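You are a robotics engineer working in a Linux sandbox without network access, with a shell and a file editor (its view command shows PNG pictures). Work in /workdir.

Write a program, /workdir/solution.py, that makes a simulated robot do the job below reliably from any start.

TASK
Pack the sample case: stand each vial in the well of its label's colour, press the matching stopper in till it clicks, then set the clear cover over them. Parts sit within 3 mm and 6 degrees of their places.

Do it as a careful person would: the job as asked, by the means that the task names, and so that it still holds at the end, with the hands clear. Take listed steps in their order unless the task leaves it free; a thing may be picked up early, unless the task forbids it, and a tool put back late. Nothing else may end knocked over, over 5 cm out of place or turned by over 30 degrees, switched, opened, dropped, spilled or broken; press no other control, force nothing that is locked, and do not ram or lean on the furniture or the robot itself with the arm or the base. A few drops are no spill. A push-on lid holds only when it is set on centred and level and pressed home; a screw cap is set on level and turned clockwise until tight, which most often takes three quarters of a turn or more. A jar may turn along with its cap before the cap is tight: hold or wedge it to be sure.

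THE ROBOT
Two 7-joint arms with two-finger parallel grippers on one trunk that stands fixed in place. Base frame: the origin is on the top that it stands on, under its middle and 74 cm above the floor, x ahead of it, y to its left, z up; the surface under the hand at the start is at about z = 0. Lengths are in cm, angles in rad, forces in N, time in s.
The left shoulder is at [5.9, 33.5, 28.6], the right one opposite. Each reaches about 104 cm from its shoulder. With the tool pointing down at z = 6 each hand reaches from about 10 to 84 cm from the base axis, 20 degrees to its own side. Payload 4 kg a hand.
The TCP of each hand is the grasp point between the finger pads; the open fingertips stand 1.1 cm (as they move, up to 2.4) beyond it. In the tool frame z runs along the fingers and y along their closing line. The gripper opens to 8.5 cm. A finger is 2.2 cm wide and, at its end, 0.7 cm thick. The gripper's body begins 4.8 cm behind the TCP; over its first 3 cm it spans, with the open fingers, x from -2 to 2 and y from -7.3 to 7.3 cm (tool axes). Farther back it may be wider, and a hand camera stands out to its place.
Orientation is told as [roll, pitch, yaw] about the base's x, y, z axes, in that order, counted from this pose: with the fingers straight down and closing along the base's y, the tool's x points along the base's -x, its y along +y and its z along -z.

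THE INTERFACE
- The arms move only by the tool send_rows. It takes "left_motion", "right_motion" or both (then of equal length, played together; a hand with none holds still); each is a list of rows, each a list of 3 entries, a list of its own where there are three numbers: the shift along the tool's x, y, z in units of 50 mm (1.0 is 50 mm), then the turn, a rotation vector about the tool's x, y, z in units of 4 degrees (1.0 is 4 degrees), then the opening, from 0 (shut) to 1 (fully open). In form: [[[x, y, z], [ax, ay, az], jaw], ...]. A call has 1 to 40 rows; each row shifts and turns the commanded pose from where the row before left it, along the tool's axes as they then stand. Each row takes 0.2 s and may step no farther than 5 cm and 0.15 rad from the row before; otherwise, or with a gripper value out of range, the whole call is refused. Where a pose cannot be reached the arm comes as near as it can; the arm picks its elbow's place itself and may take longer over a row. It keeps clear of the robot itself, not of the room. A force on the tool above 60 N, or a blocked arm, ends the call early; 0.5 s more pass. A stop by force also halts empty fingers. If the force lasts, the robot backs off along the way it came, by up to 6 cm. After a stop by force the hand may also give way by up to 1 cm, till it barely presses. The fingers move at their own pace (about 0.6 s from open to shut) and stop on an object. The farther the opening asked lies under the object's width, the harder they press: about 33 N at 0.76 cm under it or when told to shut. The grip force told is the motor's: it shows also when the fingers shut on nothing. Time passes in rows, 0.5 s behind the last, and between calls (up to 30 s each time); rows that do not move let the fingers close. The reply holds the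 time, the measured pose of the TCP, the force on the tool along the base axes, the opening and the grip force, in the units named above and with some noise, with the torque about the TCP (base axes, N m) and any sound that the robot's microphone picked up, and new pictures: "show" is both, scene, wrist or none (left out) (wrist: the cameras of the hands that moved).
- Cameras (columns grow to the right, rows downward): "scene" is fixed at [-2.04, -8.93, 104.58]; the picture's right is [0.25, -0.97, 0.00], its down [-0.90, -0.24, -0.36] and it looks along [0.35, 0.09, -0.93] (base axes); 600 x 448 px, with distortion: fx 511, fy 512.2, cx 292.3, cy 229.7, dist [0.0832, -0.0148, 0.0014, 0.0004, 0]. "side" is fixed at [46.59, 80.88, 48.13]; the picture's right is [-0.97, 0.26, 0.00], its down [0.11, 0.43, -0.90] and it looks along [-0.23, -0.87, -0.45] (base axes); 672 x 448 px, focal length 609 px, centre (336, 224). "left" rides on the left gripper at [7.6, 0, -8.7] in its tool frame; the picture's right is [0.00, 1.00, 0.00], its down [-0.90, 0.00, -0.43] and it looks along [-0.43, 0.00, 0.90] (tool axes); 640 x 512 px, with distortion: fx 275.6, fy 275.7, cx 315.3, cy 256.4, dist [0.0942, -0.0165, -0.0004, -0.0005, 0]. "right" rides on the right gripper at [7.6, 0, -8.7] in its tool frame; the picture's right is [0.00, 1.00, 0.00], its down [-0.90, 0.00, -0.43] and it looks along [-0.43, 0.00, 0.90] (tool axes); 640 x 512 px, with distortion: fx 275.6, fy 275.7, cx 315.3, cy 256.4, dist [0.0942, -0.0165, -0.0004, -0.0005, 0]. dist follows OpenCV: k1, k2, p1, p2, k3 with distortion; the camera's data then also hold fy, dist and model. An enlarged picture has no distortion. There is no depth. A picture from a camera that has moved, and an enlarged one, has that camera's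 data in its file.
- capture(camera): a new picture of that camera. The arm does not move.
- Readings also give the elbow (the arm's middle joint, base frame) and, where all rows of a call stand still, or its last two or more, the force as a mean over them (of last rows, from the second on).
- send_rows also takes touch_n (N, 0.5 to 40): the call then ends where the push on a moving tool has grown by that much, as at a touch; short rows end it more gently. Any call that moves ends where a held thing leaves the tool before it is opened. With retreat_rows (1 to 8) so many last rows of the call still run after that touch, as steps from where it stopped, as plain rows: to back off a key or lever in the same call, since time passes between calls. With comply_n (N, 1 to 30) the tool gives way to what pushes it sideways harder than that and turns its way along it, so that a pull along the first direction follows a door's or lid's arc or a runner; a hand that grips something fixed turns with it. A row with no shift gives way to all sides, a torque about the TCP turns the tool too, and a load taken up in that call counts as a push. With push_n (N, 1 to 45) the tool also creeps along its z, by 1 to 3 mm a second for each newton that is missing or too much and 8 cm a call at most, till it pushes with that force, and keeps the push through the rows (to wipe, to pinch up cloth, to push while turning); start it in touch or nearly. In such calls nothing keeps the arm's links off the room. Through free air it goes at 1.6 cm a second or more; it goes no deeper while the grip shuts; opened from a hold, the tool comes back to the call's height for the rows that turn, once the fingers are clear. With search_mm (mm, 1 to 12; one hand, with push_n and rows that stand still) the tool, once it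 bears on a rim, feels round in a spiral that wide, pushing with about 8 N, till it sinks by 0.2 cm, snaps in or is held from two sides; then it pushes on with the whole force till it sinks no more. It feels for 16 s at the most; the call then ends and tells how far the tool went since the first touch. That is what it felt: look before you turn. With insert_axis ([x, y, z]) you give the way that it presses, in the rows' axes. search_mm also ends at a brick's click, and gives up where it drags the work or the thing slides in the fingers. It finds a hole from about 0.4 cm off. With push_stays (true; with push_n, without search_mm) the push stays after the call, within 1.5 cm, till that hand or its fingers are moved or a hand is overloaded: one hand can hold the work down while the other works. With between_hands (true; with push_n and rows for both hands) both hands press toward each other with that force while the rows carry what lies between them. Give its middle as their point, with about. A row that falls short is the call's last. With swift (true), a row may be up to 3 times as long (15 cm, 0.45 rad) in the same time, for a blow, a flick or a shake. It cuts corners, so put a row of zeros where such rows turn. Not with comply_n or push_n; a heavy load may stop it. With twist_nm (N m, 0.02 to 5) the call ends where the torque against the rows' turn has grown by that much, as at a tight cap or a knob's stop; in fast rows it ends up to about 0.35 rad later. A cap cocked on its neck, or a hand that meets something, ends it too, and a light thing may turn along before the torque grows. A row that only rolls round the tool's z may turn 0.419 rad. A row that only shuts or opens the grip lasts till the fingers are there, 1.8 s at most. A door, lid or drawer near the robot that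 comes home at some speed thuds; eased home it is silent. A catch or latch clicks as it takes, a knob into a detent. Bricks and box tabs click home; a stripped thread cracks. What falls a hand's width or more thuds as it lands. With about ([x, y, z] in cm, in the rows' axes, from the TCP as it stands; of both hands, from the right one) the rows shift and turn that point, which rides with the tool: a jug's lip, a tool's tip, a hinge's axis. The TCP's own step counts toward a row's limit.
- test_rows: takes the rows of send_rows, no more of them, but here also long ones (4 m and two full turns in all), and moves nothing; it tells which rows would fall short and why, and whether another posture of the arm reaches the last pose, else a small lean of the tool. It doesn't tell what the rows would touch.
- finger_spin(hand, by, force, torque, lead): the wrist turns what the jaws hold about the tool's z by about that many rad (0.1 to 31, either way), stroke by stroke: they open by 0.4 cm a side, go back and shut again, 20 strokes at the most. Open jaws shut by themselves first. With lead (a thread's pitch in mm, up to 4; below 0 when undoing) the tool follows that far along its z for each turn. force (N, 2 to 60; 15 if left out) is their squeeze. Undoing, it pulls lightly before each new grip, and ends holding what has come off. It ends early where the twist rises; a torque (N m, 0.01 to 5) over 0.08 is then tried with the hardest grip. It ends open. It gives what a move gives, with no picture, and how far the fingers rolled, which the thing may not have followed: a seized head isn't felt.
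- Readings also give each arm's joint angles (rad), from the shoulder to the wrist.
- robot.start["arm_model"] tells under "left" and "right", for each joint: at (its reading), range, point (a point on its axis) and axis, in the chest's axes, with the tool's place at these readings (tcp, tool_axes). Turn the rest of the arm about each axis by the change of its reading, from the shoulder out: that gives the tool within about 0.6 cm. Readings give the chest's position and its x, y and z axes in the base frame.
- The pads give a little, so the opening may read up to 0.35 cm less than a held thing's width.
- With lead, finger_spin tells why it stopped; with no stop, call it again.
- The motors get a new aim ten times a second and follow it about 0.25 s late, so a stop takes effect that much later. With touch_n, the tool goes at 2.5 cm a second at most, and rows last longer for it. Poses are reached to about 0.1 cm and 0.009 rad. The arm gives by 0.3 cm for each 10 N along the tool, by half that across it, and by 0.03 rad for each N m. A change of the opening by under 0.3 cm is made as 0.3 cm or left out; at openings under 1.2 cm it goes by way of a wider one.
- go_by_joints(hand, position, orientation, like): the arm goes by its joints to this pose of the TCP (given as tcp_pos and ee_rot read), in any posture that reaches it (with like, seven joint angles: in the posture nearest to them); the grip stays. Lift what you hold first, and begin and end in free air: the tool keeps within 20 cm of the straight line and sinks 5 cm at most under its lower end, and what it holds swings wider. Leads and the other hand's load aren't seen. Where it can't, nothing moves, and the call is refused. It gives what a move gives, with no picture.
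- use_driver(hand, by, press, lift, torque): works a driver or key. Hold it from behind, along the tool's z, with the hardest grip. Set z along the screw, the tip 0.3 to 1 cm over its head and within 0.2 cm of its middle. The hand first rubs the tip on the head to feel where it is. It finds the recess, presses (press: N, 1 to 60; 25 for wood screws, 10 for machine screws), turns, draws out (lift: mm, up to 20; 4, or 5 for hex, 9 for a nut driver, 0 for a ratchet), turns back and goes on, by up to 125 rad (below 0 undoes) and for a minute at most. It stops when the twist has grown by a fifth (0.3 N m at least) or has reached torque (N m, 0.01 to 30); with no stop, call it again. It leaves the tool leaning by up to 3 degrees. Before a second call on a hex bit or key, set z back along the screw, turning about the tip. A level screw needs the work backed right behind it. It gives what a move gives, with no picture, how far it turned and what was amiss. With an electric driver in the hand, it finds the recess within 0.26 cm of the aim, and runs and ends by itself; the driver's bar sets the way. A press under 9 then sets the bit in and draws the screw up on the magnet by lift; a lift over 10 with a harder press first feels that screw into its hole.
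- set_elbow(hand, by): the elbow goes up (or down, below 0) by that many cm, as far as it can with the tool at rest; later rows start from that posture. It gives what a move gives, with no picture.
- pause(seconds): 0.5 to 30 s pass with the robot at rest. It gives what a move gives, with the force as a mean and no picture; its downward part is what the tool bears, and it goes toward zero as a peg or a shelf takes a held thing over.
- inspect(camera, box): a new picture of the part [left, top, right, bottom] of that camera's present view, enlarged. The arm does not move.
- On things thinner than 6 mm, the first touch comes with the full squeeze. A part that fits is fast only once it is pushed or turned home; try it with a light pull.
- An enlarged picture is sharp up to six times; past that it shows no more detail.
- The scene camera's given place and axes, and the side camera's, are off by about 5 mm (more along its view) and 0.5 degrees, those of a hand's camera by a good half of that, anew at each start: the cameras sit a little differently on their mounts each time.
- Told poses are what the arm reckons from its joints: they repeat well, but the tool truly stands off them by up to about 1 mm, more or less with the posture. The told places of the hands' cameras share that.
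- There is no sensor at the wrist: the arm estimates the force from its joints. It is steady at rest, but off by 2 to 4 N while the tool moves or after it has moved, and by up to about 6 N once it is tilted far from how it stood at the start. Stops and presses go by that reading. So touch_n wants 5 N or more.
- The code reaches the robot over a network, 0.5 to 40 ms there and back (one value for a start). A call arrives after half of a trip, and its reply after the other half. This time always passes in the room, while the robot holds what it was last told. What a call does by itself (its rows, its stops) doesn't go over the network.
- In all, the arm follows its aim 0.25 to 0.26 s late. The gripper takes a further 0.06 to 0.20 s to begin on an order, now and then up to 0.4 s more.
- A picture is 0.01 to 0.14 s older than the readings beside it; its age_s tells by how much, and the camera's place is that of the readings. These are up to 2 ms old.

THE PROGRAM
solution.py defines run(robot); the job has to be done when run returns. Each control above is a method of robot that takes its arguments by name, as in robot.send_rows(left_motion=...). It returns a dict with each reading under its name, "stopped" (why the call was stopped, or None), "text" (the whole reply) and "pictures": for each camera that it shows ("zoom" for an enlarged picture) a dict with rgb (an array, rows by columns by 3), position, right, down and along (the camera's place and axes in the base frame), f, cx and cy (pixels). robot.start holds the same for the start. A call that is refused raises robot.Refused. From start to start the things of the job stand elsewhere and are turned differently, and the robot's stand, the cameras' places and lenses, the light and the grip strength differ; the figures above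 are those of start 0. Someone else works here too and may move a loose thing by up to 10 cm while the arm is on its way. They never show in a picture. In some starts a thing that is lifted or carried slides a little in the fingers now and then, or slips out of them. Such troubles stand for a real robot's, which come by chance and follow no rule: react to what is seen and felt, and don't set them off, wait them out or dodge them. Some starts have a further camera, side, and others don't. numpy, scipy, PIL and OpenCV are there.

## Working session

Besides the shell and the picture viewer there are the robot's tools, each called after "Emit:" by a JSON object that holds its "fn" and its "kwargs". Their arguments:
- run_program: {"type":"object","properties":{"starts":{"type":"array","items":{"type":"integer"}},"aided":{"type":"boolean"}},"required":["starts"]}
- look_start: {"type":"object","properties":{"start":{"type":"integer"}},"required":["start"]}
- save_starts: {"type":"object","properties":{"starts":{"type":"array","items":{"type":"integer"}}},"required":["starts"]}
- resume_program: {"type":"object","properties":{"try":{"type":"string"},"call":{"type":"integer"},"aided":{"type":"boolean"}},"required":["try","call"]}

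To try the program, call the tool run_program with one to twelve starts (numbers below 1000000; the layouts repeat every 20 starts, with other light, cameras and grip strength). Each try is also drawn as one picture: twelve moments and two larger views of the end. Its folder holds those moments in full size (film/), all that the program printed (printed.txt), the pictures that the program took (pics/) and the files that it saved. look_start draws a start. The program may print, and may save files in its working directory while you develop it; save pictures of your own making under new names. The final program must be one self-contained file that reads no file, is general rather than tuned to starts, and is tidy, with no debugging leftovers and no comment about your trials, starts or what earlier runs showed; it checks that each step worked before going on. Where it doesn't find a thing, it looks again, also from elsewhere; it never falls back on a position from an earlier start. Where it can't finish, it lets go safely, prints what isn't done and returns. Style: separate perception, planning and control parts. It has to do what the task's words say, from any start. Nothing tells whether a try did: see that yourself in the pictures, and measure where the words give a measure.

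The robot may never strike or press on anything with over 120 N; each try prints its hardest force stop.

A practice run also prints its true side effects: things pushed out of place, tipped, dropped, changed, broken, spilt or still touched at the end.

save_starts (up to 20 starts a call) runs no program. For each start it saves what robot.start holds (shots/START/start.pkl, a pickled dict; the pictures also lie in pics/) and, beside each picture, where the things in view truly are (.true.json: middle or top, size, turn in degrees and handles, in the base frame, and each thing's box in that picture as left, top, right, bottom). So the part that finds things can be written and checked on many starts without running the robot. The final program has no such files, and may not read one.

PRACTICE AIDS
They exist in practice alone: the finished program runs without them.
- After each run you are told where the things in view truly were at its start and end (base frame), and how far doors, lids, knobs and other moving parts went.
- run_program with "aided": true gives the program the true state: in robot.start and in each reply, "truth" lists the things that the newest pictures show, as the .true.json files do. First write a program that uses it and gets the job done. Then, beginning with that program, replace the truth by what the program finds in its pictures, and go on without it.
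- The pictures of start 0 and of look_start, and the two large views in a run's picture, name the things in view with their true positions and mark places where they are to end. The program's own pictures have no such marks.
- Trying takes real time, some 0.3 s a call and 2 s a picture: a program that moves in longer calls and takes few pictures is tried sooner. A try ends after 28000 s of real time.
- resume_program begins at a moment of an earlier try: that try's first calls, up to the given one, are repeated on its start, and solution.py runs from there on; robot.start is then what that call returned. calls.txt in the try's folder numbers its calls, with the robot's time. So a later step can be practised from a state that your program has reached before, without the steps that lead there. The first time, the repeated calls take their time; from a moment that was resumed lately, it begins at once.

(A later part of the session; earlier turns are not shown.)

```bash
cd /workdir && cat dev/parts/00_head.py dev/parts/10_view.py
```

```text
"""Pack the sample case: vials into their wells, stoppers pressed in, the cover on top.

Lengths are in cm, angles in rad, forces in N, all in the robot's base frame unless told otherwise.
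The file has five parts: geometry, perception, planning, control and the task itself.
"""
from collections import Counter
from contextlib import suppress
from copy import copy
from dataclasses import dataclass
from functools import lru_cache, partial
from itertools import chain, islice, product

import cv2
import numpy as np
from scipy import ndimage
from scipy.optimize import least_squares, linear_sum_assignment
from scipy.spatial.transform import Rotation

# ======================================================================================
# Geometry: frames, solids, and the measures of the parts and of the robot
# ======================================================================================

UP = np.array([0.0, 0.0, 1.0])
TOOL_DOWN = np.diag([-1.0, 1.0, -1.0])

TRAY_FLOOR = 0.4
CASE_SIZE = (20.0, 10.4, 3.2)
CASE_LEDGE = 1.2                       # height of the wells' floors and of the cover's seat
WELLS = np.array([[x, y] for x in (6.9, 2.3, -2.3, -6.9) for y in (2.3, -2.3)])
RING_RADII = (1.35, 2.0)
VIAL_RADIUS, VIAL_HEIGHT = 1.2, 5.5
LABEL = (2.43, 5.0)                    # lower and upper edge, above the vial's foot
PLUG_RADIUS, PLUG_HEIGHT = 1.0, 0.8
HEAD_RADIUS, TOP_RADIUS, STOPPER_HEIGHT = 1.3, 1.185, 2.0
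COVER_SIZE = (19.8, 10.2, 7.25)
COVER_WALL = 0.25
KNOB_RADIUS, KNOB_TOP = 1.1, 9.2
HEIGHTS = {"vial": VIAL_HEIGHT, "stopper": STOPPER_HEIGHT, "cover": KNOB_TOP}
GRIP_HEIGHTS = {"vial": 4.0, "stopper": 1.4, "cover": 8.4}      # where the pads take a part, above its foot
GRIP_WIDTHS = {"vial": 2 * VIAL_RADIUS, "stopper": 2 * HEAD_RADIUS, "cover": 2 * KNOB_RADIUS}

FULL_OPENING = 8.5
WORK_OPENING = 3.6                     # to reach round a part and to let go of it
FINGERTIP = 2.4                        # beyond the TCP, at the small openings used here
LINKS = np.array([42.1, 31.4])         # upper arm and forearm
WRIST = 31.0                           # behind the TCP
CAMERA_SEAT = np.array([7.6, 0.0, -8.7])


def wrap(angle, period=2 * np.pi):
    return (angle + period / 2) % period - period / 2


def unit(vectors):
    return vectors / np.maximum(np.linalg.norm(vectors, axis=-1, keepdims=True), 1e-9)


def heading(yaw):
    return np.array([np.cos(yaw), np.sin(yaw), 0.0])


def turned(yaw, tilt=0.0):
    """Axes that are tilted about y, then turned about the vertical."""
    return Rotation.from_euler("xyz", [0.0, tilt, yaw]).as_matrix()


class Frame:
    """An origin p and axes R (as columns)."""

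    def __init__(self, p, R=None):
        self.p = np.array(p, float)
        self.R = np.eye(3) if R is None else R

    def __matmul__(self, other):
        return Frame(self.place(other.p), self.R @ other.R)

    def inverse(self):
        return Frame(-self.p @ self.R, self.R.T)

    def place(self, points):
        return np.asarray(points) @ self.R.T + self.p

    def local(self, points):
        return (np.asarray(points) - self.p) @ self.R

    @property
    def axis(self):
        return self.R[:, 2]

    @property
    def yaw(self):
        return np.arctan2(-self.R[0, 1], self.R[1, 1])


def along(axis, foot=(0, 0, 0)):
    """A frame with this z axis."""
    return Frame(foot, turned(np.arctan2(axis[1], axis[0]), np.arctan2(np.hypot(axis[0], axis[1]), axis[2])))


class Solid:
    """A box, or with round set the cylinder inside it, between two corners given in a frame."""

    def __init__(self, frame, low, high, round=False):
        self.frame = frame @ Frame((np.array(low) + high) / 2)
        self.half = np.abs(np.array(high) - low) / 2
        self.round = round

    def distance(self, points):
        local = np.abs(self.frame.local(points))
        if self.round:
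            out = np.stack([np.hypot(local[..., 0], local[..., 1]), local[..., 2]], -1) - self.half[1:]
        else:
            out = local - self.half
        return np.linalg.norm(np.maximum(out, 0), axis=-1) + np.minimum(out.max(-1), 0)

    def skin(self, spacing):
        """Points on the surface, no farther apart than spacing."""
        steps = [np.linspace(-1, 1, int(np.ceil(2 * half / spacing)) + 1) for half in self.half]
        points = np.stack(np.meshgrid(*steps), -1).reshape(-1, 3)
        points = points[np.abs(points).max(1) == 1]
        if self.round:
            points[:, :2] = unit(points[:, :2]) * np.abs(points[:, :2]).max(1, keepdims=True)
        return self.frame.place(points * self.half)


def cylinder(frame, radius, low, high):
    return Solid(frame, (-radius, -radius, low), (radius, radius, high), round=True)


def block(frame, size):
    return Solid(frame, (-size[0] / 2, -size[1] / 2, 0), (size[0] / 2, size[1] / 2, size[2]))


def part_solids(kind, frame):
    """The bulk of a part whose frame lies in the middle of its underside."""
    if kind == "vial":
        return [cylinder(frame, VIAL_RADIUS, 0, VIAL_HEIGHT)]
    if kind == "stopper":
        return [cylinder(frame, HEAD_RADIUS, PLUG_HEIGHT, STOPPER_HEIGHT),
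                cylinder(frame, PLUG_RADIUS, 0, PLUG_HEIGHT)]
    if kind == "cover":
        return [block(frame, COVER_SIZE), cylinder(frame, KNOB_RADIUS, COVER_SIZE[2], KNOB_TOP)]
    return [block(frame, CASE_SIZE)]


def finger_solids(tool, opening):
    """Pads, their backs and the links that carry them."""
    solids = []
    for side in (1, -1):
        inner = side * opening / 2
        solids += [Solid(tool, (-1.1, inner, -1.4), (1.1, inner + side * 0.7, FINGERTIP)),
                   Solid(tool, (-0.7, inner + side * 0.7, -1.6), (0.7, inner + side * 1.45, 1.8)),
                   Solid(tool, (-1.5, inner, -3.4), (1.5, inner + side * 3.3, -1.5)),
                   Solid(tool, (-1.9, inner, -5.3), (1.9, side * (5.1 + opening / 4), -3.2)),
                   Solid(tool, (-1.9, 0, -10.0), (1.9, side * 7.0, -4.7))]
    return solids


def housing_solids(tool):
    """The hand behind the fingers: body, plug, camera and wrist."""
    return [cylinder(tool, 3.8, -10.0, -4.7), cylinder(tool, 4.0, -WRIST, -10.0),
            Solid(tool, (-5.3, -2.5, -12.0), (-3.0, 2.5, -8.0)),
            Solid(tool, (3.0, -1.9, -11.5), (9.9, 1.9, -7.9)),
            Solid(tool, (3.5, -4.6, -17.0), (8.0, 4.6, -13.0))]


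def stand_solids(shoulders):
    """The arms' bases, with the margin that the robot keeps from them, and the scene camera's pole."""
    origin = Frame((0, 0, 0))
    bases = [cylinder(Frame((*xy, 0)), 5.4, 0, 34) for xy in shoulders]
    return bases + [cylinder(origin, 5.2, 0, 9), Solid(origin, (-10.5, -3.8, 7), (7.0, 3.8, 11)),
                    cylinder(Frame((0, 0, 10), turned(0.0, -0.27)), 2.4, 0, 60)]


# ======================================================================================
# Perception: parts are found by matching their outlines to a picture's edges
# ======================================================================================

def sample(image, pixels):
    """The image's values at pixels of shape (..., 2); zero outside of it."""
    flat = np.ascontiguousarray(pixels, np.float32).reshape(-1, 2)
    width = 1024
    padded = np.resize(flat, (len(flat) // width + 1, width, 2))
    values = cv2.remap(image, padded, None, cv2.INTER_LINEAR)
    return values.reshape(-1, *image.shape[2:])[:len(flat)].reshape(pixels.shape[:-1] + image.shape[2:])


class View:
    """One picture without lens distortion, with its camera's frame and its edges."""

    def __init__(self, picture, scale=1.0):
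        self.K = np.array([[picture["f"], 0, picture["cx"]],
                           [0, picture.get("fy", picture["f"]), picture["cy"]], [0, 0, 1.0]])
        self.K = np.array([[scale, 0, (scale - 1) / 2], [0, scale, (scale - 1) / 2], [0, 0, 1]]) @ self.K
        self.camera = Frame(picture["position"], np.array([picture[k] for k in ("right", "down", "along")]).T)
        self.rgb = cv2.resize(np.float32(picture["rgb"]), None, fx=scale, fy=scale, interpolation=cv2.INTER_AREA)
        self.clear = np.ones(self.rgb.shape[:2], np.float32)
        if picture.get("dist") is not None:
            self.rgb, self.clear = (cv2.undistort(image, self.K, np.array(picture["dist"], float))
                                    for image in (self.rgb, self.clear))
        self.clear = cv2.erode((self.clear > 0.99).astype(np.float32), np.ones((5, 5)), borderValue=0)
        self.white = np.full(3, 200.0)
        self._find_edges()

    def _find_edges(self):
        """Gradients of each colour channel, and the edges' direction as a doubled angle."""
        tone = cv2.GaussianBlur(np.sqrt(self.rgb + 4), (0, 0), 0.7)
        self.gx, self.gy = (cv2.Sobel(tone, cv2.CV_32F, dx, 1 - dx, scale=1 / 8) for dx in (1, 0))
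        xx, yy, xy = (self.gx ** 2).sum(2), (self.gy ** 2).sum(2), (self.gx * self.gy).sum(2)
        self.grain = max(float(np.sqrt(np.median(xx + yy))), 0.01)
        field = np.dstack([xx - yy, 2 * xy, xx + yy])
        field = cv2.GaussianBlur(field, (0, 0), 0.6)
        self.directions = field[..., :2] / (field[..., 2:] + (2.5 * self.grain) ** 2)
        light = np.dstack([self.gx.sum(2), self.gy.sum(2)])
        self.faint_edges = light / (np.linalg.norm(light, axis=2, keepdims=True) + 2 * self.grain)

    def project(self, points):
        q = self.camera.local(points) @ self.K.T
        return np.where(q[..., 2:] > 1, q[..., :2] / np.maximum(q[..., 2:], 1), -1e3)

    def project_edges(self, points, tangents):
        """Pixels and unit normals of points on curves."""
        pixels = self.project(points)
        step = tangents @ (self.camera.R @ self.K.T)
        along = unit(step[..., :2] - pixels * step[..., 2:])
        return pixels, np.stack([-along[..., 1], along[..., 0]], -1)

    def on_plane(self, pixels, height):
        rays = np.insert(pixels, 2, 1.0, axis=-1) @ np.linalg.inv(self.K).T @ self.camera.R.T
        return self.camera.p + rays * (height - self.camera.p[2]) / np.minimum(rays[..., 2:], -1e-3)

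    def without(self, solids, margin=2, above=0.0):
        """The same view with what the solids cover blanked. What is lower than above may show in front of them."""
        covered = np.zeros(self.clear.shape, np.uint8)
        for solid in solids:
            points = np.maximum(solid.skin(max(solid.half.max() / 4, 0.5)), (-np.inf, -np.inf, above))
            q = self.camera.local(points) @ self.K.T
            q = q[q[:, 2] > 0.5]
            if len(q) > 2:
                pixels = np.clip(q[:, :2] / q[:, 2:], -2e4, 2e4)
                cv2.fillConvexPoly(covered, cv2.convexHull(np.round(pixels).astype(np.int32)), 1)
        view = copy(self)
        view.clear = self.clear * (cv2.dilate(covered, np.ones((2 * margin + 1,) * 2, np.uint8)) == 0)
        return view

    def sees(self, points):
        return sample(self.clear, self.project(points)) > 0.5

    def match(self, points, tangents, least_share=0.75):
        """How well edges run along each outline, from -1 to 1; it counts less if little of it is in sight."""
        pixels, normals = self.project_edges(points, tangents)
        found, clear = sample(self.directions, pixels), sample(self.clear, pixels)
        nx, ny = normals[..., 0], normals[..., 1]
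        agreement = found[..., 0] * (nx * nx - ny * ny) + found[..., 1] * 2 * nx * ny
        return (agreement * clear).mean(-1) / np.maximum(clear.mean(-1), least_share)

    def nearest_edges(self, pixels, normals, reach):
        """For each pixel, the distance along its normal to the best edge within reach, and a weight."""
        offsets = np.linspace(-reach, reach, 2 * int(max(2 * reach, 4)) + 1)
        line = pixels[:, None] + offsets[:, None] * normals[:, None]
        gx, gy = sample(self.gx, line), sample(self.gy, line)
        nx, ny = normals[:, 0, None, None], normals[:, 1, None, None]
        across = np.linalg.norm(gx * nx + gy * ny, axis=-1)
        along = np.linalg.norm(gy * nx - gx * ny, axis=-1)
        left, middle, right = across[:, :-2], across[:, 1:-1], across[:, 2:]
        peaks = (middle >= left) & (middle > right) & (middle > 1.5 * along[:, 1:-1])
        peaks &= sample(self.clear, line[:, 1:-1]) > 0.99
        best = np.argmax(peaks * np.sqrt(middle) * np.exp(-(offsets[1:-1] / reach) ** 2), axis=1)
        left, middle, right, found = (a[np.arange(len(best)), best] for a in (left, middle, right, peaks))
        between = 0.5 * (left - right) / np.minimum(left - 2 * middle + right, -1e-9)
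        distance = offsets[best + 1] + found * between * (offsets[1] - offsets[0])
        return distance, found * middle ** 2 / (middle ** 2 + (3 * self.grain) ** 2)

    def is_bare(self, places, radius):
        """Whether the surface round each place shows no edge."""
        strength = cv2.dilate(np.sqrt((self.gx ** 2 + self.gy ** 2).sum(2)), np.ones((5, 5)))
        pixels = self.project(level_circles(places, np.linspace(0.5, radius, 4), 40)[0])
        return ((sample(strength, pixels) < 0.45) & (sample(self.clear, pixels) > 0.99)).all(-1)

    def colour(self, points):
        """The typical colour at the points that are in sight, as a share of white."""
        seen = self.sees(points)
        if seen.mean() < 0.3:
            return None
        return np.median(sample(self.rgb, self.project(points[seen])), axis=0) / self.white


def fit(outlines, start, spread, reaches=(4.0, 2.5, 1.5)):
    """Move parameters till the outlines lie on edges.

    outlines(parameters) lists (view, points, tangents); spread tells how far each parameter
    is expected to lie from its start; reaches are the pixel distances searched, round by round.
    """
    start, spread = np.array(start, float), np.array(spread, float)

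    def pixels_at(scaled):
        return np.concatenate([view.project(points) for view, points, _ in outlines(start + scaled * spread)])

    scaled, nudges = np.zeros(len(start)), np.eye(len(start))
    for reach in np.repeat(reaches, 2):
        found = []
        for view, points, tangents in outlines(start + scaled * spread):
            pixels, normals = view.project_edges(points, tangents)
            found.append((pixels, normals, *view.nearest_edges(pixels, normals, reach)))
        pixels, normals, miss, trust = (np.concatenate(column) for column in zip(*found))
        slope = np.stack([((pixels_at(scaled + 0.01 * n) - pixels) * normals).sum(1) / 0.01 for n in nudges], 1)
        step = np.zeros(len(start))
        for _ in range(4):
            weight = trust / (1 + ((miss - slope @ step) / (reach / 3)) ** 2) ** 2 / (reach / 1.5) ** 2
            step = np.linalg.solve(slope.T @ (slope * weight[:, None]) + nudges, slope.T @ (weight * miss) - scaled)
        scaled += step
    return start + scaled * spread


def circle(centres, radius, u, v, angles):
    """Points and tangents at these angles of circles in the planes of u and v."""
    cos, sin = np.cos(angles)[..., None], np.sin(angles)[..., None]
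    u, v = u[..., None, :], v[..., None, :]
    points = centres[..., None, :] + radius * (cos * u + sin * v)
    return points, np.broadcast_to(cos * v - sin * u, points.shape)


def joined(curves):
    return tuple(np.concatenate(column, axis=-2) for column in zip(*curves))


def full_turn(count):
    return (np.arange(count) + 0.5) * 2 * np.pi / count


def level_circles(centres, radii, count):
    return joined([circle(centres, radius, *np.eye(3)[:2], full_turn(count)) for radius in radii])


def ground_grid(view, centre, height, spacing, reach):
    """A level grid round centre, and which of its points are in sight and within reach of it."""
    steps = np.arange(-reach, reach, spacing)
    x, y = np.meshgrid(centre[0] + steps, centre[1] + steps, indexing="ij")
    grid = np.dstack([x, y, np.full(x.shape, height)])
    return grid, view.sees(grid) & (np.hypot(steps[:, None], steps) < reach)


def match_many(view, outline, places):
    """The match of outline(places), worked out in portions."""
    portions = np.array_split(places, len(places) // 4000 + 1)
    return np.concatenate([view.match(*outline(portion)) for portion in portions if len(portion)] + [[]])


# -------------------------------------------------------------------------------------- the case

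def case_frame(x, y, yaw):
    return Frame((x, y, 0), turned(yaw))


def well_centres(case, height=CASE_SIZE[2]):
    return case.place(np.insert(WELLS, 2, height, axis=1))


def flat(outline):
    return tuple(a.reshape(-1, 3) for a in outline)


def case_outline(case):
    return flat(level_circles(well_centres(case), RING_RADII[1:], 32))


def stopper_tops(contents):
    return np.array([frame.place(STOPPER_HEIGHT * UP) for kind, frame in contents if kind == "stopper"]).reshape(-1, 3)


def refine_case(view, case, contents=()):
    """Fit the case by its rings and its stoppers' tops; gives it and its match.

    contents lists the kind of each packed part and its frame in the case.
    """
    rings = view.without([solid for kind, frame in contents for solid in part_solids(kind, case @ frame)], 1)
    tops = stopper_tops(contents)

    def outlines(q):
        marks = [(rings, *case_outline(case_frame(*q)))]
        if len(tops):
            marks.append((view, *flat(level_circles(case_frame(*q).place(tops), (TOP_RADIUS,), 32))))
        return marks

    found = fit(outlines, (*case.p[:2], case.yaw), (1.0, 1.0, 0.1))
    agreement, in_sight = np.sum([(seen.match(points, tangents, least_share=1.0) * len(points), seen.sees(points).sum())
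                                  for seen, points, tangents in outlines(found)], axis=0)
    return case_frame(*found), agreement / max(in_sight, 50)


def search_case(view, reach, yaw_near=0.0, contents=()):
    """The best place for the case within reach of the camera, and its match."""
    spacing = 0.25
    marks = [(CASE_SIZE[2], RING_RADII, WELLS)]
    marks += [(tops[0, 2], (TOP_RADIUS,), tops[:, :2]) for tops in [stopper_tops(contents)] if len(tops)]
    maps = []
    for height, radii, places in marks:
        grid, seen = ground_grid(view, view.camera.p, height, spacing, reach)
        scores = np.zeros(seen.shape, np.float32)
        scores[seen] = match_many(view, lambda centres: level_circles(centres, radii, 12), grid[seen])
        maps.append((cv2.GaussianBlur(np.maximum(scores, 0) ** 2 - 0.04 * seen, (0, 0), 0.7), places))
    best = (-1.0, None)
    for yaw in yaw_near + np.arange(-np.pi / 2, np.pi / 2, 0.03):
        total = sum(np.roll(scores, -shift, axis=(0, 1)) for scores, places in maps
                    for shift in np.round(places @ turned(yaw)[:2, :2].T / spacing).astype(int))
        if total.max() > best[0]:
            best = (total.max(), case_frame(*grid.reshape(-1, 3)[total.argmax(), :2], yaw))
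    return refine_case(view, best[1], contents)


def ring_colours(view, case):
    return [view.colour(level_circles(centre, (1.55, 1.8), 16)[0]) for centre in well_centres(case)]


def mount_error(numbers):
    """A camera's true frame in its told frame, from a shift and a rotation vector."""
    return Frame(numbers[:3], Rotation.from_rotvec(numbers[3:]).as_matrix())


def calibrate(views, cases):
    """Find a hand camera's mount error and the case together, from where each view puts the case."""
    def as_told(view, q):
        return view.camera @ (view.camera @ mount_error(q[3:])).inverse()

    def misses(q):
        return np.concatenate([q[3:] / spread[3:]] + [
            np.ravel(view.project(as_told(view, q).place(well_centres(case_frame(*q[:3]))))
                     - view.project(well_centres(case))) for view, case in zip(views, cases)])

    def outlines(q):
        points, tangents = case_outline(case_frame(*q[:3]))
        return [(view, as_told(view, q).place(points), tangents) for view in views]

    spread = np.array((1.0, 1.0, 0.1) + (0.3,) * 3 + (0.005,) * 3)
    rough = least_squares(misses, (*cases[0].p[:2], cases[0].yaw) + (0,) * 6).x
    found = fit(outlines, rough, spread, (4.0, 3.0, 2.0, 1.5))
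    return mount_error(found[3:]), case_frame(*found[:3])
```

```bash
cd /workdir && cat dev/parts/20_parts.py
```

```text
# -------------------------------------------------------------------------------------- round parts

# The drum that shows best on each round part: radius, lower and upper end, radius of the upper end.
DRUMS = {"vial": (1.205, *LABEL, 1.205), "stopper": (1.262, 0.79, STOPPER_HEIGHT, TOP_RADIUS),
         "cover": (KNOB_RADIUS, 7.27, 9.18, 0.95)}


def facing(eye, feet, axis, radius):
    """Axes across a drum, the first toward the eye, and half the angle of the side that the eye sees."""
    across = eye - feet
    across = across - (across @ axis)[..., None] * axis
    distance = np.maximum(np.linalg.norm(across, axis=-1, keepdims=True), radius * 1.05)
    return unit(across), np.cross(axis, unit(across)), np.arccos(radius / distance)


def drum_outline(kind, eye, feet, axis=UP, detail=1):
    """The upper end of a part's drum, the near half of its lower end, and its two flanks."""
    radius, low, high, top_radius = DRUMS[kind]
    u, v, half = facing(eye, feet, axis, radius)
    top = full_turn(14 * detail) if kind != "cover" else np.linspace(1.5, 4.8, 10 * detail)
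    curves = [circle(feet + high * axis, top_radius, u, v, top),
              circle(feet + low * axis, radius, u, v, half * np.linspace(-0.9, 0.9, 8 * detail))]
    for height in np.linspace(low, high, (4 if kind == "vial" else 2) * detail + 2)[1:-1]:
        points = circle(feet + height * axis, radius, u, v, half * np.array([-1, 1]))[0]
        curves.append((points, np.broadcast_to(axis, points.shape)))
    return joined(curves)


def paint_points(kind, eye, frame):
    """Points that show a part's own colour."""
    radius, low, high, _ = DRUMS[kind]
    u, v, half = facing(eye, frame.p, frame.axis, radius)
    if kind == "vial":
        middles = frame.p + np.linspace(low + 0.4, high - 0.4, 6)[:, None] * frame.axis
        return circle(middles, radius, u, v, half * np.linspace(-0.65, 0.65, 9))[0].reshape(-1, 3)
    return joined([circle(frame.p + high * frame.axis, r, u, v, full_turn(12)) for r in (0.35, 0.75)])[0]


def part_match(view, kind, frame):
    return float(view.match(*drum_outline(kind, view.camera.p, frame.p, frame.axis, detail=2)))


def refine_standing(views, kind, foot):
    """Fit a standing part's foot; only several views can tell its height."""
    def outlines(foot):
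        return [(view, *drum_outline(kind, view.camera.p, foot, detail=3)) for view in views]

    return fit(outlines, foot, (0.5, 0.5, 0.1 if len(views) == 1 else 0.5), (2.5, 1.5))


def search_standing(view, kind, centre, reach, least=0.45):
    """The feet of what looks like a standing part round centre, with their matches, the best first."""
    grid, seen = ground_grid(view, centre, centre[2] + DRUMS[kind][2], 0.2, reach)
    feet = grid - DRUMS[kind][2] * UP
    scores = np.zeros(seen.shape)
    scores[seen] = match_many(view, lambda at: drum_outline(kind, view.camera.p, at), feet[seen])
    peaks = (scores == ndimage.maximum_filter(scores, 7)) & (scores > least - 0.1)
    feet = [refine_standing([view], kind, foot) for foot in feet[peaks][np.argsort(-scores[peaks])[:24]]]
    found = [(part_match(view, kind, Frame(foot)), foot) for foot in feet]
    return sorted((entry for entry in found if entry[0] > least), key=lambda entry: -entry[0])


# -------------------------------------------------------------------------------------- fallen parts

# The narrower drum under the first: a vial's contents, a stopper's plug. Its last radius is the lower end's.
NECKS = {"vial": (1.0, 0.2, LABEL[0], 1.0), "stopper": (1.0, 0.0, PLUG_HEIGHT, 0.9)}
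MIDDLES = {"vial": VIAL_HEIGHT / 2, "stopper": STOPPER_HEIGHT / 2}
LEAST_SUPPORT = 3.8


def about(kind, middle, axis):
    """The frame of a part with this middle and axis."""
    return along(axis, middle - MIDDLES[kind] * unit(axis))


def body_edges(kind, eye, spacing):
    """The rims and flanks of both of a part's drums, in its own frame, with the eye given in that frame."""
    radius, low, high, top_radius = DRUMS[kind]
    _, bottom, _, bottom_radius = NECKS[kind]
    curves = [level_circles(z * UP, (r,), int(2 * np.pi * r / spacing))
              for r, z in ((top_radius, high), (radius, low), (bottom_radius, bottom))]
    for r, start, end, _ in (DRUMS[kind], NECKS[kind]):
        u, v, half = facing(eye, np.zeros(3), UP, r)
        heights = np.linspace(start, end, 2 * int((end - start) / spacing) + 1)[1::2]
        points = circle(heights[:, None] * UP, r, u, v, half * np.array([-1, 1]))[0].reshape(-1, 3)
        curves.append((points, np.broadcast_to(UP, points.shape)))
    return joined(curves)


def body_outline(kind, eye, frame, spacing=0.38):
    """The edges of a part that show from the eye, whichever way it lies, in the part's frame."""
    eye = frame.local(eye)
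    points, tangents = body_edges(kind, eye, spacing)
    rays = unit(eye - points)
    ahead = points + np.array([0.15, 0.4, 0.8, 1.3, 2.0, 2.8])[:, None, None] * rays
    shows = np.abs((rays * tangents).sum(1)) < 0.9
    for radius, low, high, _ in (DRUMS[kind], NECKS[kind]):
        inside = (np.hypot(ahead[..., 0], ahead[..., 1]) < radius - 0.04) & (low < ahead[..., 2]) & (ahead[..., 2] < high)
        shows &= ~inside.any(0)
    return points[shows], tangents[shows]


def placed(frame, outline):
    return frame.place(outline[0]), outline[1] @ frame.R.T


def body_match(view, kind, frame):
    return float(view.match(*placed(frame, body_outline(kind, view.camera.p, frame, 0.15))))


def body_support(views, kind, frame, shifts=np.zeros((1, 3))):
    """How many cm of edges speak for a part in this frame, less those that speak against it, at each shift."""
    support = 0.0
    for view in views:
        points, tangents = placed(frame, body_outline(kind, view.camera.p, frame, 0.2))
        support += 0.2 * len(points) * (view.match(points + shifts[:, None], tangents) - 0.3)
    return support / len(views)


def refine_body(views, kind, frame, height_spread=0.1):
    """Fit a part's place and the way that it points."""
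    middle = frame @ Frame(MIDDLES[kind] * UP)

    def moved(q):
        axes = middle.R @ Rotation.from_rotvec((*q[3:], 0.0)).as_matrix()
        return Frame(middle.p + q[:3] - MIDDLES[kind] * axes[:, 2], axes)

    def outlines(q):
        return [(view, *placed(moved(q), shape)) for view, shape in zip(views, shapes)]

    shapes = [body_outline(kind, view.camera.p, frame, 0.15) for view in views]
    return moved(fit(outlines, np.zeros(5), (0.5, 0.5, height_spread, 0.2, 0.2), (3.0, 2.0, 1.5)))


def resting_height(kind, axis):
    """How high a part's middle is over what it rests on."""
    return MIDDLES[kind] if abs(axis[2]) > 0.7 else GRIP_WIDTHS[kind] / 2


def leaning_axes(leans, count):
    return [np.sin(lean) * heading(yaw) + np.cos(lean) * UP for lean in leans for yaw in full_turn(count)]


def best_posture(views, kind, middle):
    """The frame of the part that is about at middle, whichever way it points, and its support."""
    steps = np.linspace(-0.75, 0.75, 11)
    shifts = np.array(list(product(steps, steps, steps[1:-1:2])))
    rough = []
    for axis in [UP, -UP] + leaning_axes((1.25, 1.57), 30) + leaning_axes((0.4, 0.8, 1.9, 2.3, 2.7), 12):
        frame = about(kind, middle, axis)
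        support = body_support(views, kind, frame, shifts)
        rough.append((support.max(), Frame(frame.p + shifts[support.argmax()], frame.R)))
    rough.sort(key=lambda entry: -entry[0])
    frames = [refine_body(views, kind, frame, 0.5) for _, frame in rough[:14]]
    return max(((frame, body_support(views, kind, frame)[0]) for frame in frames), key=lambda entry: entry[1])


def search_bodies(view, kind, floor):
    """The frames of what looks like a part in any posture, the best first; floor(places) tells what it rests on."""
    grid, seen = ground_grid(view, view.camera.p, 0.0, 0.25, 29)
    grid[..., 2] = floor(grid)
    axes = [UP, -UP] + leaning_axes((np.pi / 2,), 24 if kind == "vial" else 12)
    scores = np.zeros(seen.shape + (len(axes),), np.float32)
    for row, column in product(range(0, len(grid), 20), repeat=2):
        tile = np.s_[row:row + 20, column:column + 20]
        places = grid[tile][seen[tile]]
        for index, axis in enumerate(axes if len(places) else []):
            frame = about(kind, places.mean(0) + resting_height(kind, axis) * UP, axis)
            points, tangents = placed(frame, body_outline(kind, view.camera.p, frame))
            scores[tile][seen[tile], index] = view.match(points + (places - places.mean(0))[:, None], tangents)
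    best = scores.max(-1)
    peaks = (best == ndimage.maximum_filter(best, 7)) & (best > 0.42)
    frames = []
    for peak in np.argwhere(peaks)[np.argsort(-best[peaks])[:40]]:
        axis = axes[scores[tuple(peak)].argmax()]
        frames.append(refine_body([view], kind, about(kind, grid[tuple(peak)] + resting_height(kind, axis) * UP, axis)))
    matches = [body_match(view, kind, frame) for frame in frames]
    return [frames[index] for index in np.argsort(matches)[::-1] if matches[index] > 0.56]


# -------------------------------------------------------------------------------------- colours

COLOURS = ("red", "orange", "yellow", "green", "blue", "purple", "white", "black")
HUES = np.array([2.0, 22.0, 46.0, 131.0, 221.0, 272.0])         # degrees
HUE_SPREADS = np.array([5.0, 5.0, 5.0, 14.0, 9.0, 11.0])
LEAST_SATURATIONS = np.array([0.42, 0.42, 0.42, 0.27, 0.27, 0.27])
WRONG_COLOUR = 9.0                                              # a misfit above this rules a colour out


def colour_misfits(rgb, lightness):
    """How badly each of COLOURS fits; lightness is about 1.3 for white and 0.4 for black."""
    hue = cv2.cvtColor(np.float32([[rgb]]), cv2.COLOR_RGB2HSV)[0, 0, 0]
    saturation = np.ptp(rgb) / (rgb.max() + 0.15)
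    vivid = (wrap(hue - HUES, 360) / HUE_SPREADS) ** 2 + (np.maximum(LEAST_SATURATIONS - saturation, 0) / 0.05) ** 2
    shade = np.maximum(np.log([1.0 / lightness, lightness / 0.68]), 0) / 0.1
    return np.concatenate([vivid, shade ** 2 + (max(saturation - 0.16, 0) / 0.05) ** 2])


def part_misfits(view, kind, frame):
    """The colour misfits of a part in a view, or None where its colour doesn't show."""
    rgb = view.colour(paint_points(kind, view.camera.p, frame))
    ground = view.colour(level_circles(frame.p, (2.4, 3.0), 16)[0])
    steep = unit(view.camera.p - frame.place(DRUMS[kind][2] * UP)) @ frame.axis > np.cos(0.25)
    if rgb is None or (kind == "vial" and steep):
        return None
    contrast = 1.0 if ground is None else rgb.mean() / ground.mean()
    upright = abs(frame.axis[2])
    light = 0.95 - 0.37 * upright if kind == "vial" else 0.85 + 0.15 * upright      # steep faces catch less
    return colour_misfits(rgb, np.sqrt(rgb.mean() * contrast) / light)


def read_rings(views, case):
    """The white ring's colour in these views, and each colour's well (None if a ring is unclear)."""
    seen = np.array([[np.full(3, np.nan) if rgb is None else rgb for rgb in ring_colours(view, case)]
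                     for view in views])
    if np.isnan(seen).all(0).any():
        return None, None
    rings = np.nanmedian(seen, axis=0)
    white = rings[rings.min(1).argmax()]
    misfits = np.array([colour_misfits(rgb, 1.2 * rgb.mean()) for rgb in rings / white])
    colours, wells = linear_sum_assignment(misfits.T)
    if misfits[wells, colours].max() > 2 * WRONG_COLOUR:
        return None, None
    return white * views[0].white, dict(zip(COLOURS, wells))


# -------------------------------------------------------------------------------------- the cover

LEAST_SHARPNESS = 0.08


def cover_lines(shifts):
    """The level edges of the cover in its own frame, each moved outward by shifts.

    Gives points of shape (edges, shifts, along, 3) and each edge's direction. Long edges come in halves.
    """
    lines, directions = [], []
    for (inset, height), side in product(((0.0, COVER_SIZE[2]), (COVER_WALL / 2, 0.0)), (1, -1)):
        for along, middle in ((0, -4.7), (0, 4.7), (1, 0.0)):
            points = np.full((len(shifts), 48, 3), height)
            points[..., along] = middle + np.linspace(-4.6, 4.6, 48)
            points[..., 1 - along] = side * (COVER_SIZE[1 - along] / 2 - inset + shifts[:, None])
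            lines.append(points)
            directions.append(np.eye(3)[along])
    return np.array(lines), np.array(directions)[:, None, None]


def cover_sharpness(views, cover, slack):
    """How much of the pictures' faint edges runs along the cover's edges, within slack of them."""
    points, directions = cover_lines(np.arange(-slack, slack + 0.01, 0.05))
    total = 0.0
    for view in views:
        pixels, normals = view.project_edges(cover.place(points), directions @ cover.R.T)
        steps = (sample(view.faint_edges, pixels) * normals).sum(-1) * sample(view.clear, pixels)
        total += (steps.mean(-1) ** 2).mean()
    return total / len(views)


def best_of(measure, values):
    """The value at which the measure peaks, found between the values that were tried."""
    scores = np.array([measure(value) for value in values])
    middle = int(np.clip(scores.argmax(), 2, len(values) - 3))
    curve, slope, _ = np.polyfit(values[middle - 2:middle + 3] - values[middle], scores[middle - 2:middle + 3], 2)
    step = values[1] - values[0]
    return values[middle] + np.clip(-slope / (2 * curve), -2 * step, 2 * step) if curve < 0 else values[scores.argmax()]


def turn_cover(views, foot):
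    """The frame of the cover that stands with its middle at foot."""
    yaw = best_of(lambda yaw: cover_sharpness(views, Frame(foot, turned(yaw)), 0.2), np.arange(0, np.pi, 0.02))
    yaw = best_of(lambda yaw: cover_sharpness(views, Frame(foot, turned(yaw)), 0.4),
                  yaw + np.linspace(-0.04, 0.04, 17))
    return Frame(foot, turned(yaw))


# -------------------------------------------------------------------------------------- parts in the hand

def slid(kind, grip, change):
    """A grip is a held part's frame in the tool's. This is it after a shift (3) and a tilt (1) between the pads."""
    pivot = Frame(grip.place(GRIP_HEIGHTS[kind] * UP))
    return Frame(pivot.p + change[:3], turned(0.0, -change[3])) @ pivot.inverse() @ grip


def search_grip(view, tool, kind, grip):
    """Look for the held part all over the pads, in case it has slid."""
    shifts = np.array([(x, 0.0, z) for x in np.arange(-1.0, 1.01, 0.1) for z in np.arange(-1.0, 2.01, 0.1)])
    best = (-np.inf, None)
    for tilt in np.arange(-0.5, 0.51, 0.05):
        frame = tool @ slid(kind, grip, (0, 0, 0, tilt))
        if unit(view.camera.p - frame.place(HEIGHTS[kind] * UP)) @ frame.axis > np.cos(0.4) and abs(tilt) > 0.01:
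            continue
        scores = view.match(*drum_outline(kind, view.camera.p, frame.p + shifts @ tool.R.T, frame.axis, detail=2))
        scores = scores - 0.15 * np.linalg.norm(shifts, axis=1) - 0.4 * abs(tilt)
        if scores.max() > best[0]:
            best = (scores.max(), np.append(shifts[scores.argmax()], tilt))
    return slid(kind, grip, best[1])


def refine_grip(view, tool, kind, grip):
    """Fit the grip to an enlarged view of the fingers; gives it and its match."""
    def outlines(change):
        frame = tool @ slid(kind, grip, change)
        return [(view, *drum_outline(kind, view.camera.p, frame.p, frame.axis, detail=6))]

    found = slid(kind, grip, fit(outlines, np.zeros(4), (0.25, 0.15, 0.25, 0.06), (14.0, 9.0, 6.0, 3.5)))
    return found, part_match(view, kind, tool @ found)


def refine_cover_grip(view, tool, grip):
    """The round knob doesn't tell how the cover is spun in the hand: take that from the cover's edges."""
    def spun(angle):
        return grip @ Frame((0, 0, 0), turned(angle))

    return spun(best_of(lambda angle: cover_sharpness([view], tool @ spun(angle), 0.4), np.linspace(-0.06, 0.06, 25)))


# -------------------------------------------------------------------------------------- the survey

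@dataclass
class Sighting:
    """Something that looks like a standing part in one view."""
    view: View
    kind: str
    foot: np.ndarray
    match: float

    @property
    def slant(self):
        """How far the foot would be misjudged for each cm that the part's height is."""
        ray = self.view.camera.p - self.foot - DRUMS[self.kind][2] * UP
        return ray[:2] / ray[2]

    def lies_on(self, kind, frame):
        """Whether it is only a look at that part."""
        return in_line(self.view, self.foot + DRUMS[self.kind][2] * UP, kind, frame)


def in_line(view, point, kind, frame):
    """Whether the ray to a point meets the drum of a part."""
    drum = frame.place(np.linspace(*DRUMS[kind][1:3], 5)[:, None] * UP)
    return np.linalg.norm(np.cross(drum - view.camera.p, unit(point - view.camera.p)), axis=1).min() < 1.0


class Survey:
    """Collects sightings. A part counts as found once two views from apart put it at the same place."""

    def __init__(self, kinds):
        self.kinds = kinds
        self.sightings, self.unexplained = [], []

    def add(self, view):
        below = np.append(view.camera.p[:2], 0.6 * TRAY_FLOOR)
        self.sightings += [Sighting(view, kind, foot, match) for kind in self.kinds
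                           for match, foot in search_standing(view, kind, below, 33)]

    def keep_to(self, kinds):
        self.kinds = kinds
        self.sightings = [s for s in self.sightings if s.kind in kinds]

    def _agreeing(self, sightings):
        """The best group of sightings that agree on a place, or None."""
        groups = []
        for first in sightings:
            group = {id(s.view): s for s in sightings[::-1]
                     if s.kind == first.kind and np.linalg.norm(s.foot[:2] - first.foot[:2]) < 0.6}.values()
            seconds = [s.match for s in group if np.linalg.norm(s.slant - first.slant) > 0.3]
            if seconds and first.match + max(seconds) > 1.15:
                groups.append((first.match + max(seconds) + 0.1 * min(len(group), 4), list(group)))
        return max(groups, key=lambda entry: entry[0])[1] if groups else None

    def findings(self, known):
        """Yields kind, frame and colour misfits (a list) of what stands about beside the known (kind, frame)."""
        left = [s for s in self.sightings if not any(s.lies_on(*part) for part in known)]
        while group := self._agreeing(left):
            kind, views = group[0].kind, [s.view for s in group]
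            frame = Frame(refine_standing(views, kind, np.mean([s.foot for s in group], axis=0)))
            left = [s for s in left if not s.lies_on(kind, frame) and not any(s is other for other in group)]
            misfits = [m for m in (part_misfits(view, kind, frame) for view in views) if m is not None]
            if kind == "cover":
                frame = turn_cover(views, frame.p)
                if cover_sharpness(views, frame, 0.2) > LEAST_SHARPNESS:
                    yield kind, frame, []
            elif misfits and np.median(misfits, axis=0).min() < WRONG_COLOUR:
                yield kind, frame, misfits
        self.unexplained = left

    def leads(self, kinds):
        """Where the last two views showed something that is worth another look."""
        recent = list(dict.fromkeys(s.view for s in self.sightings))[-2:]
        return [s.foot for s in self.unexplained if s.kind in kinds and s.match > 0.65 and s.view in recent]
```

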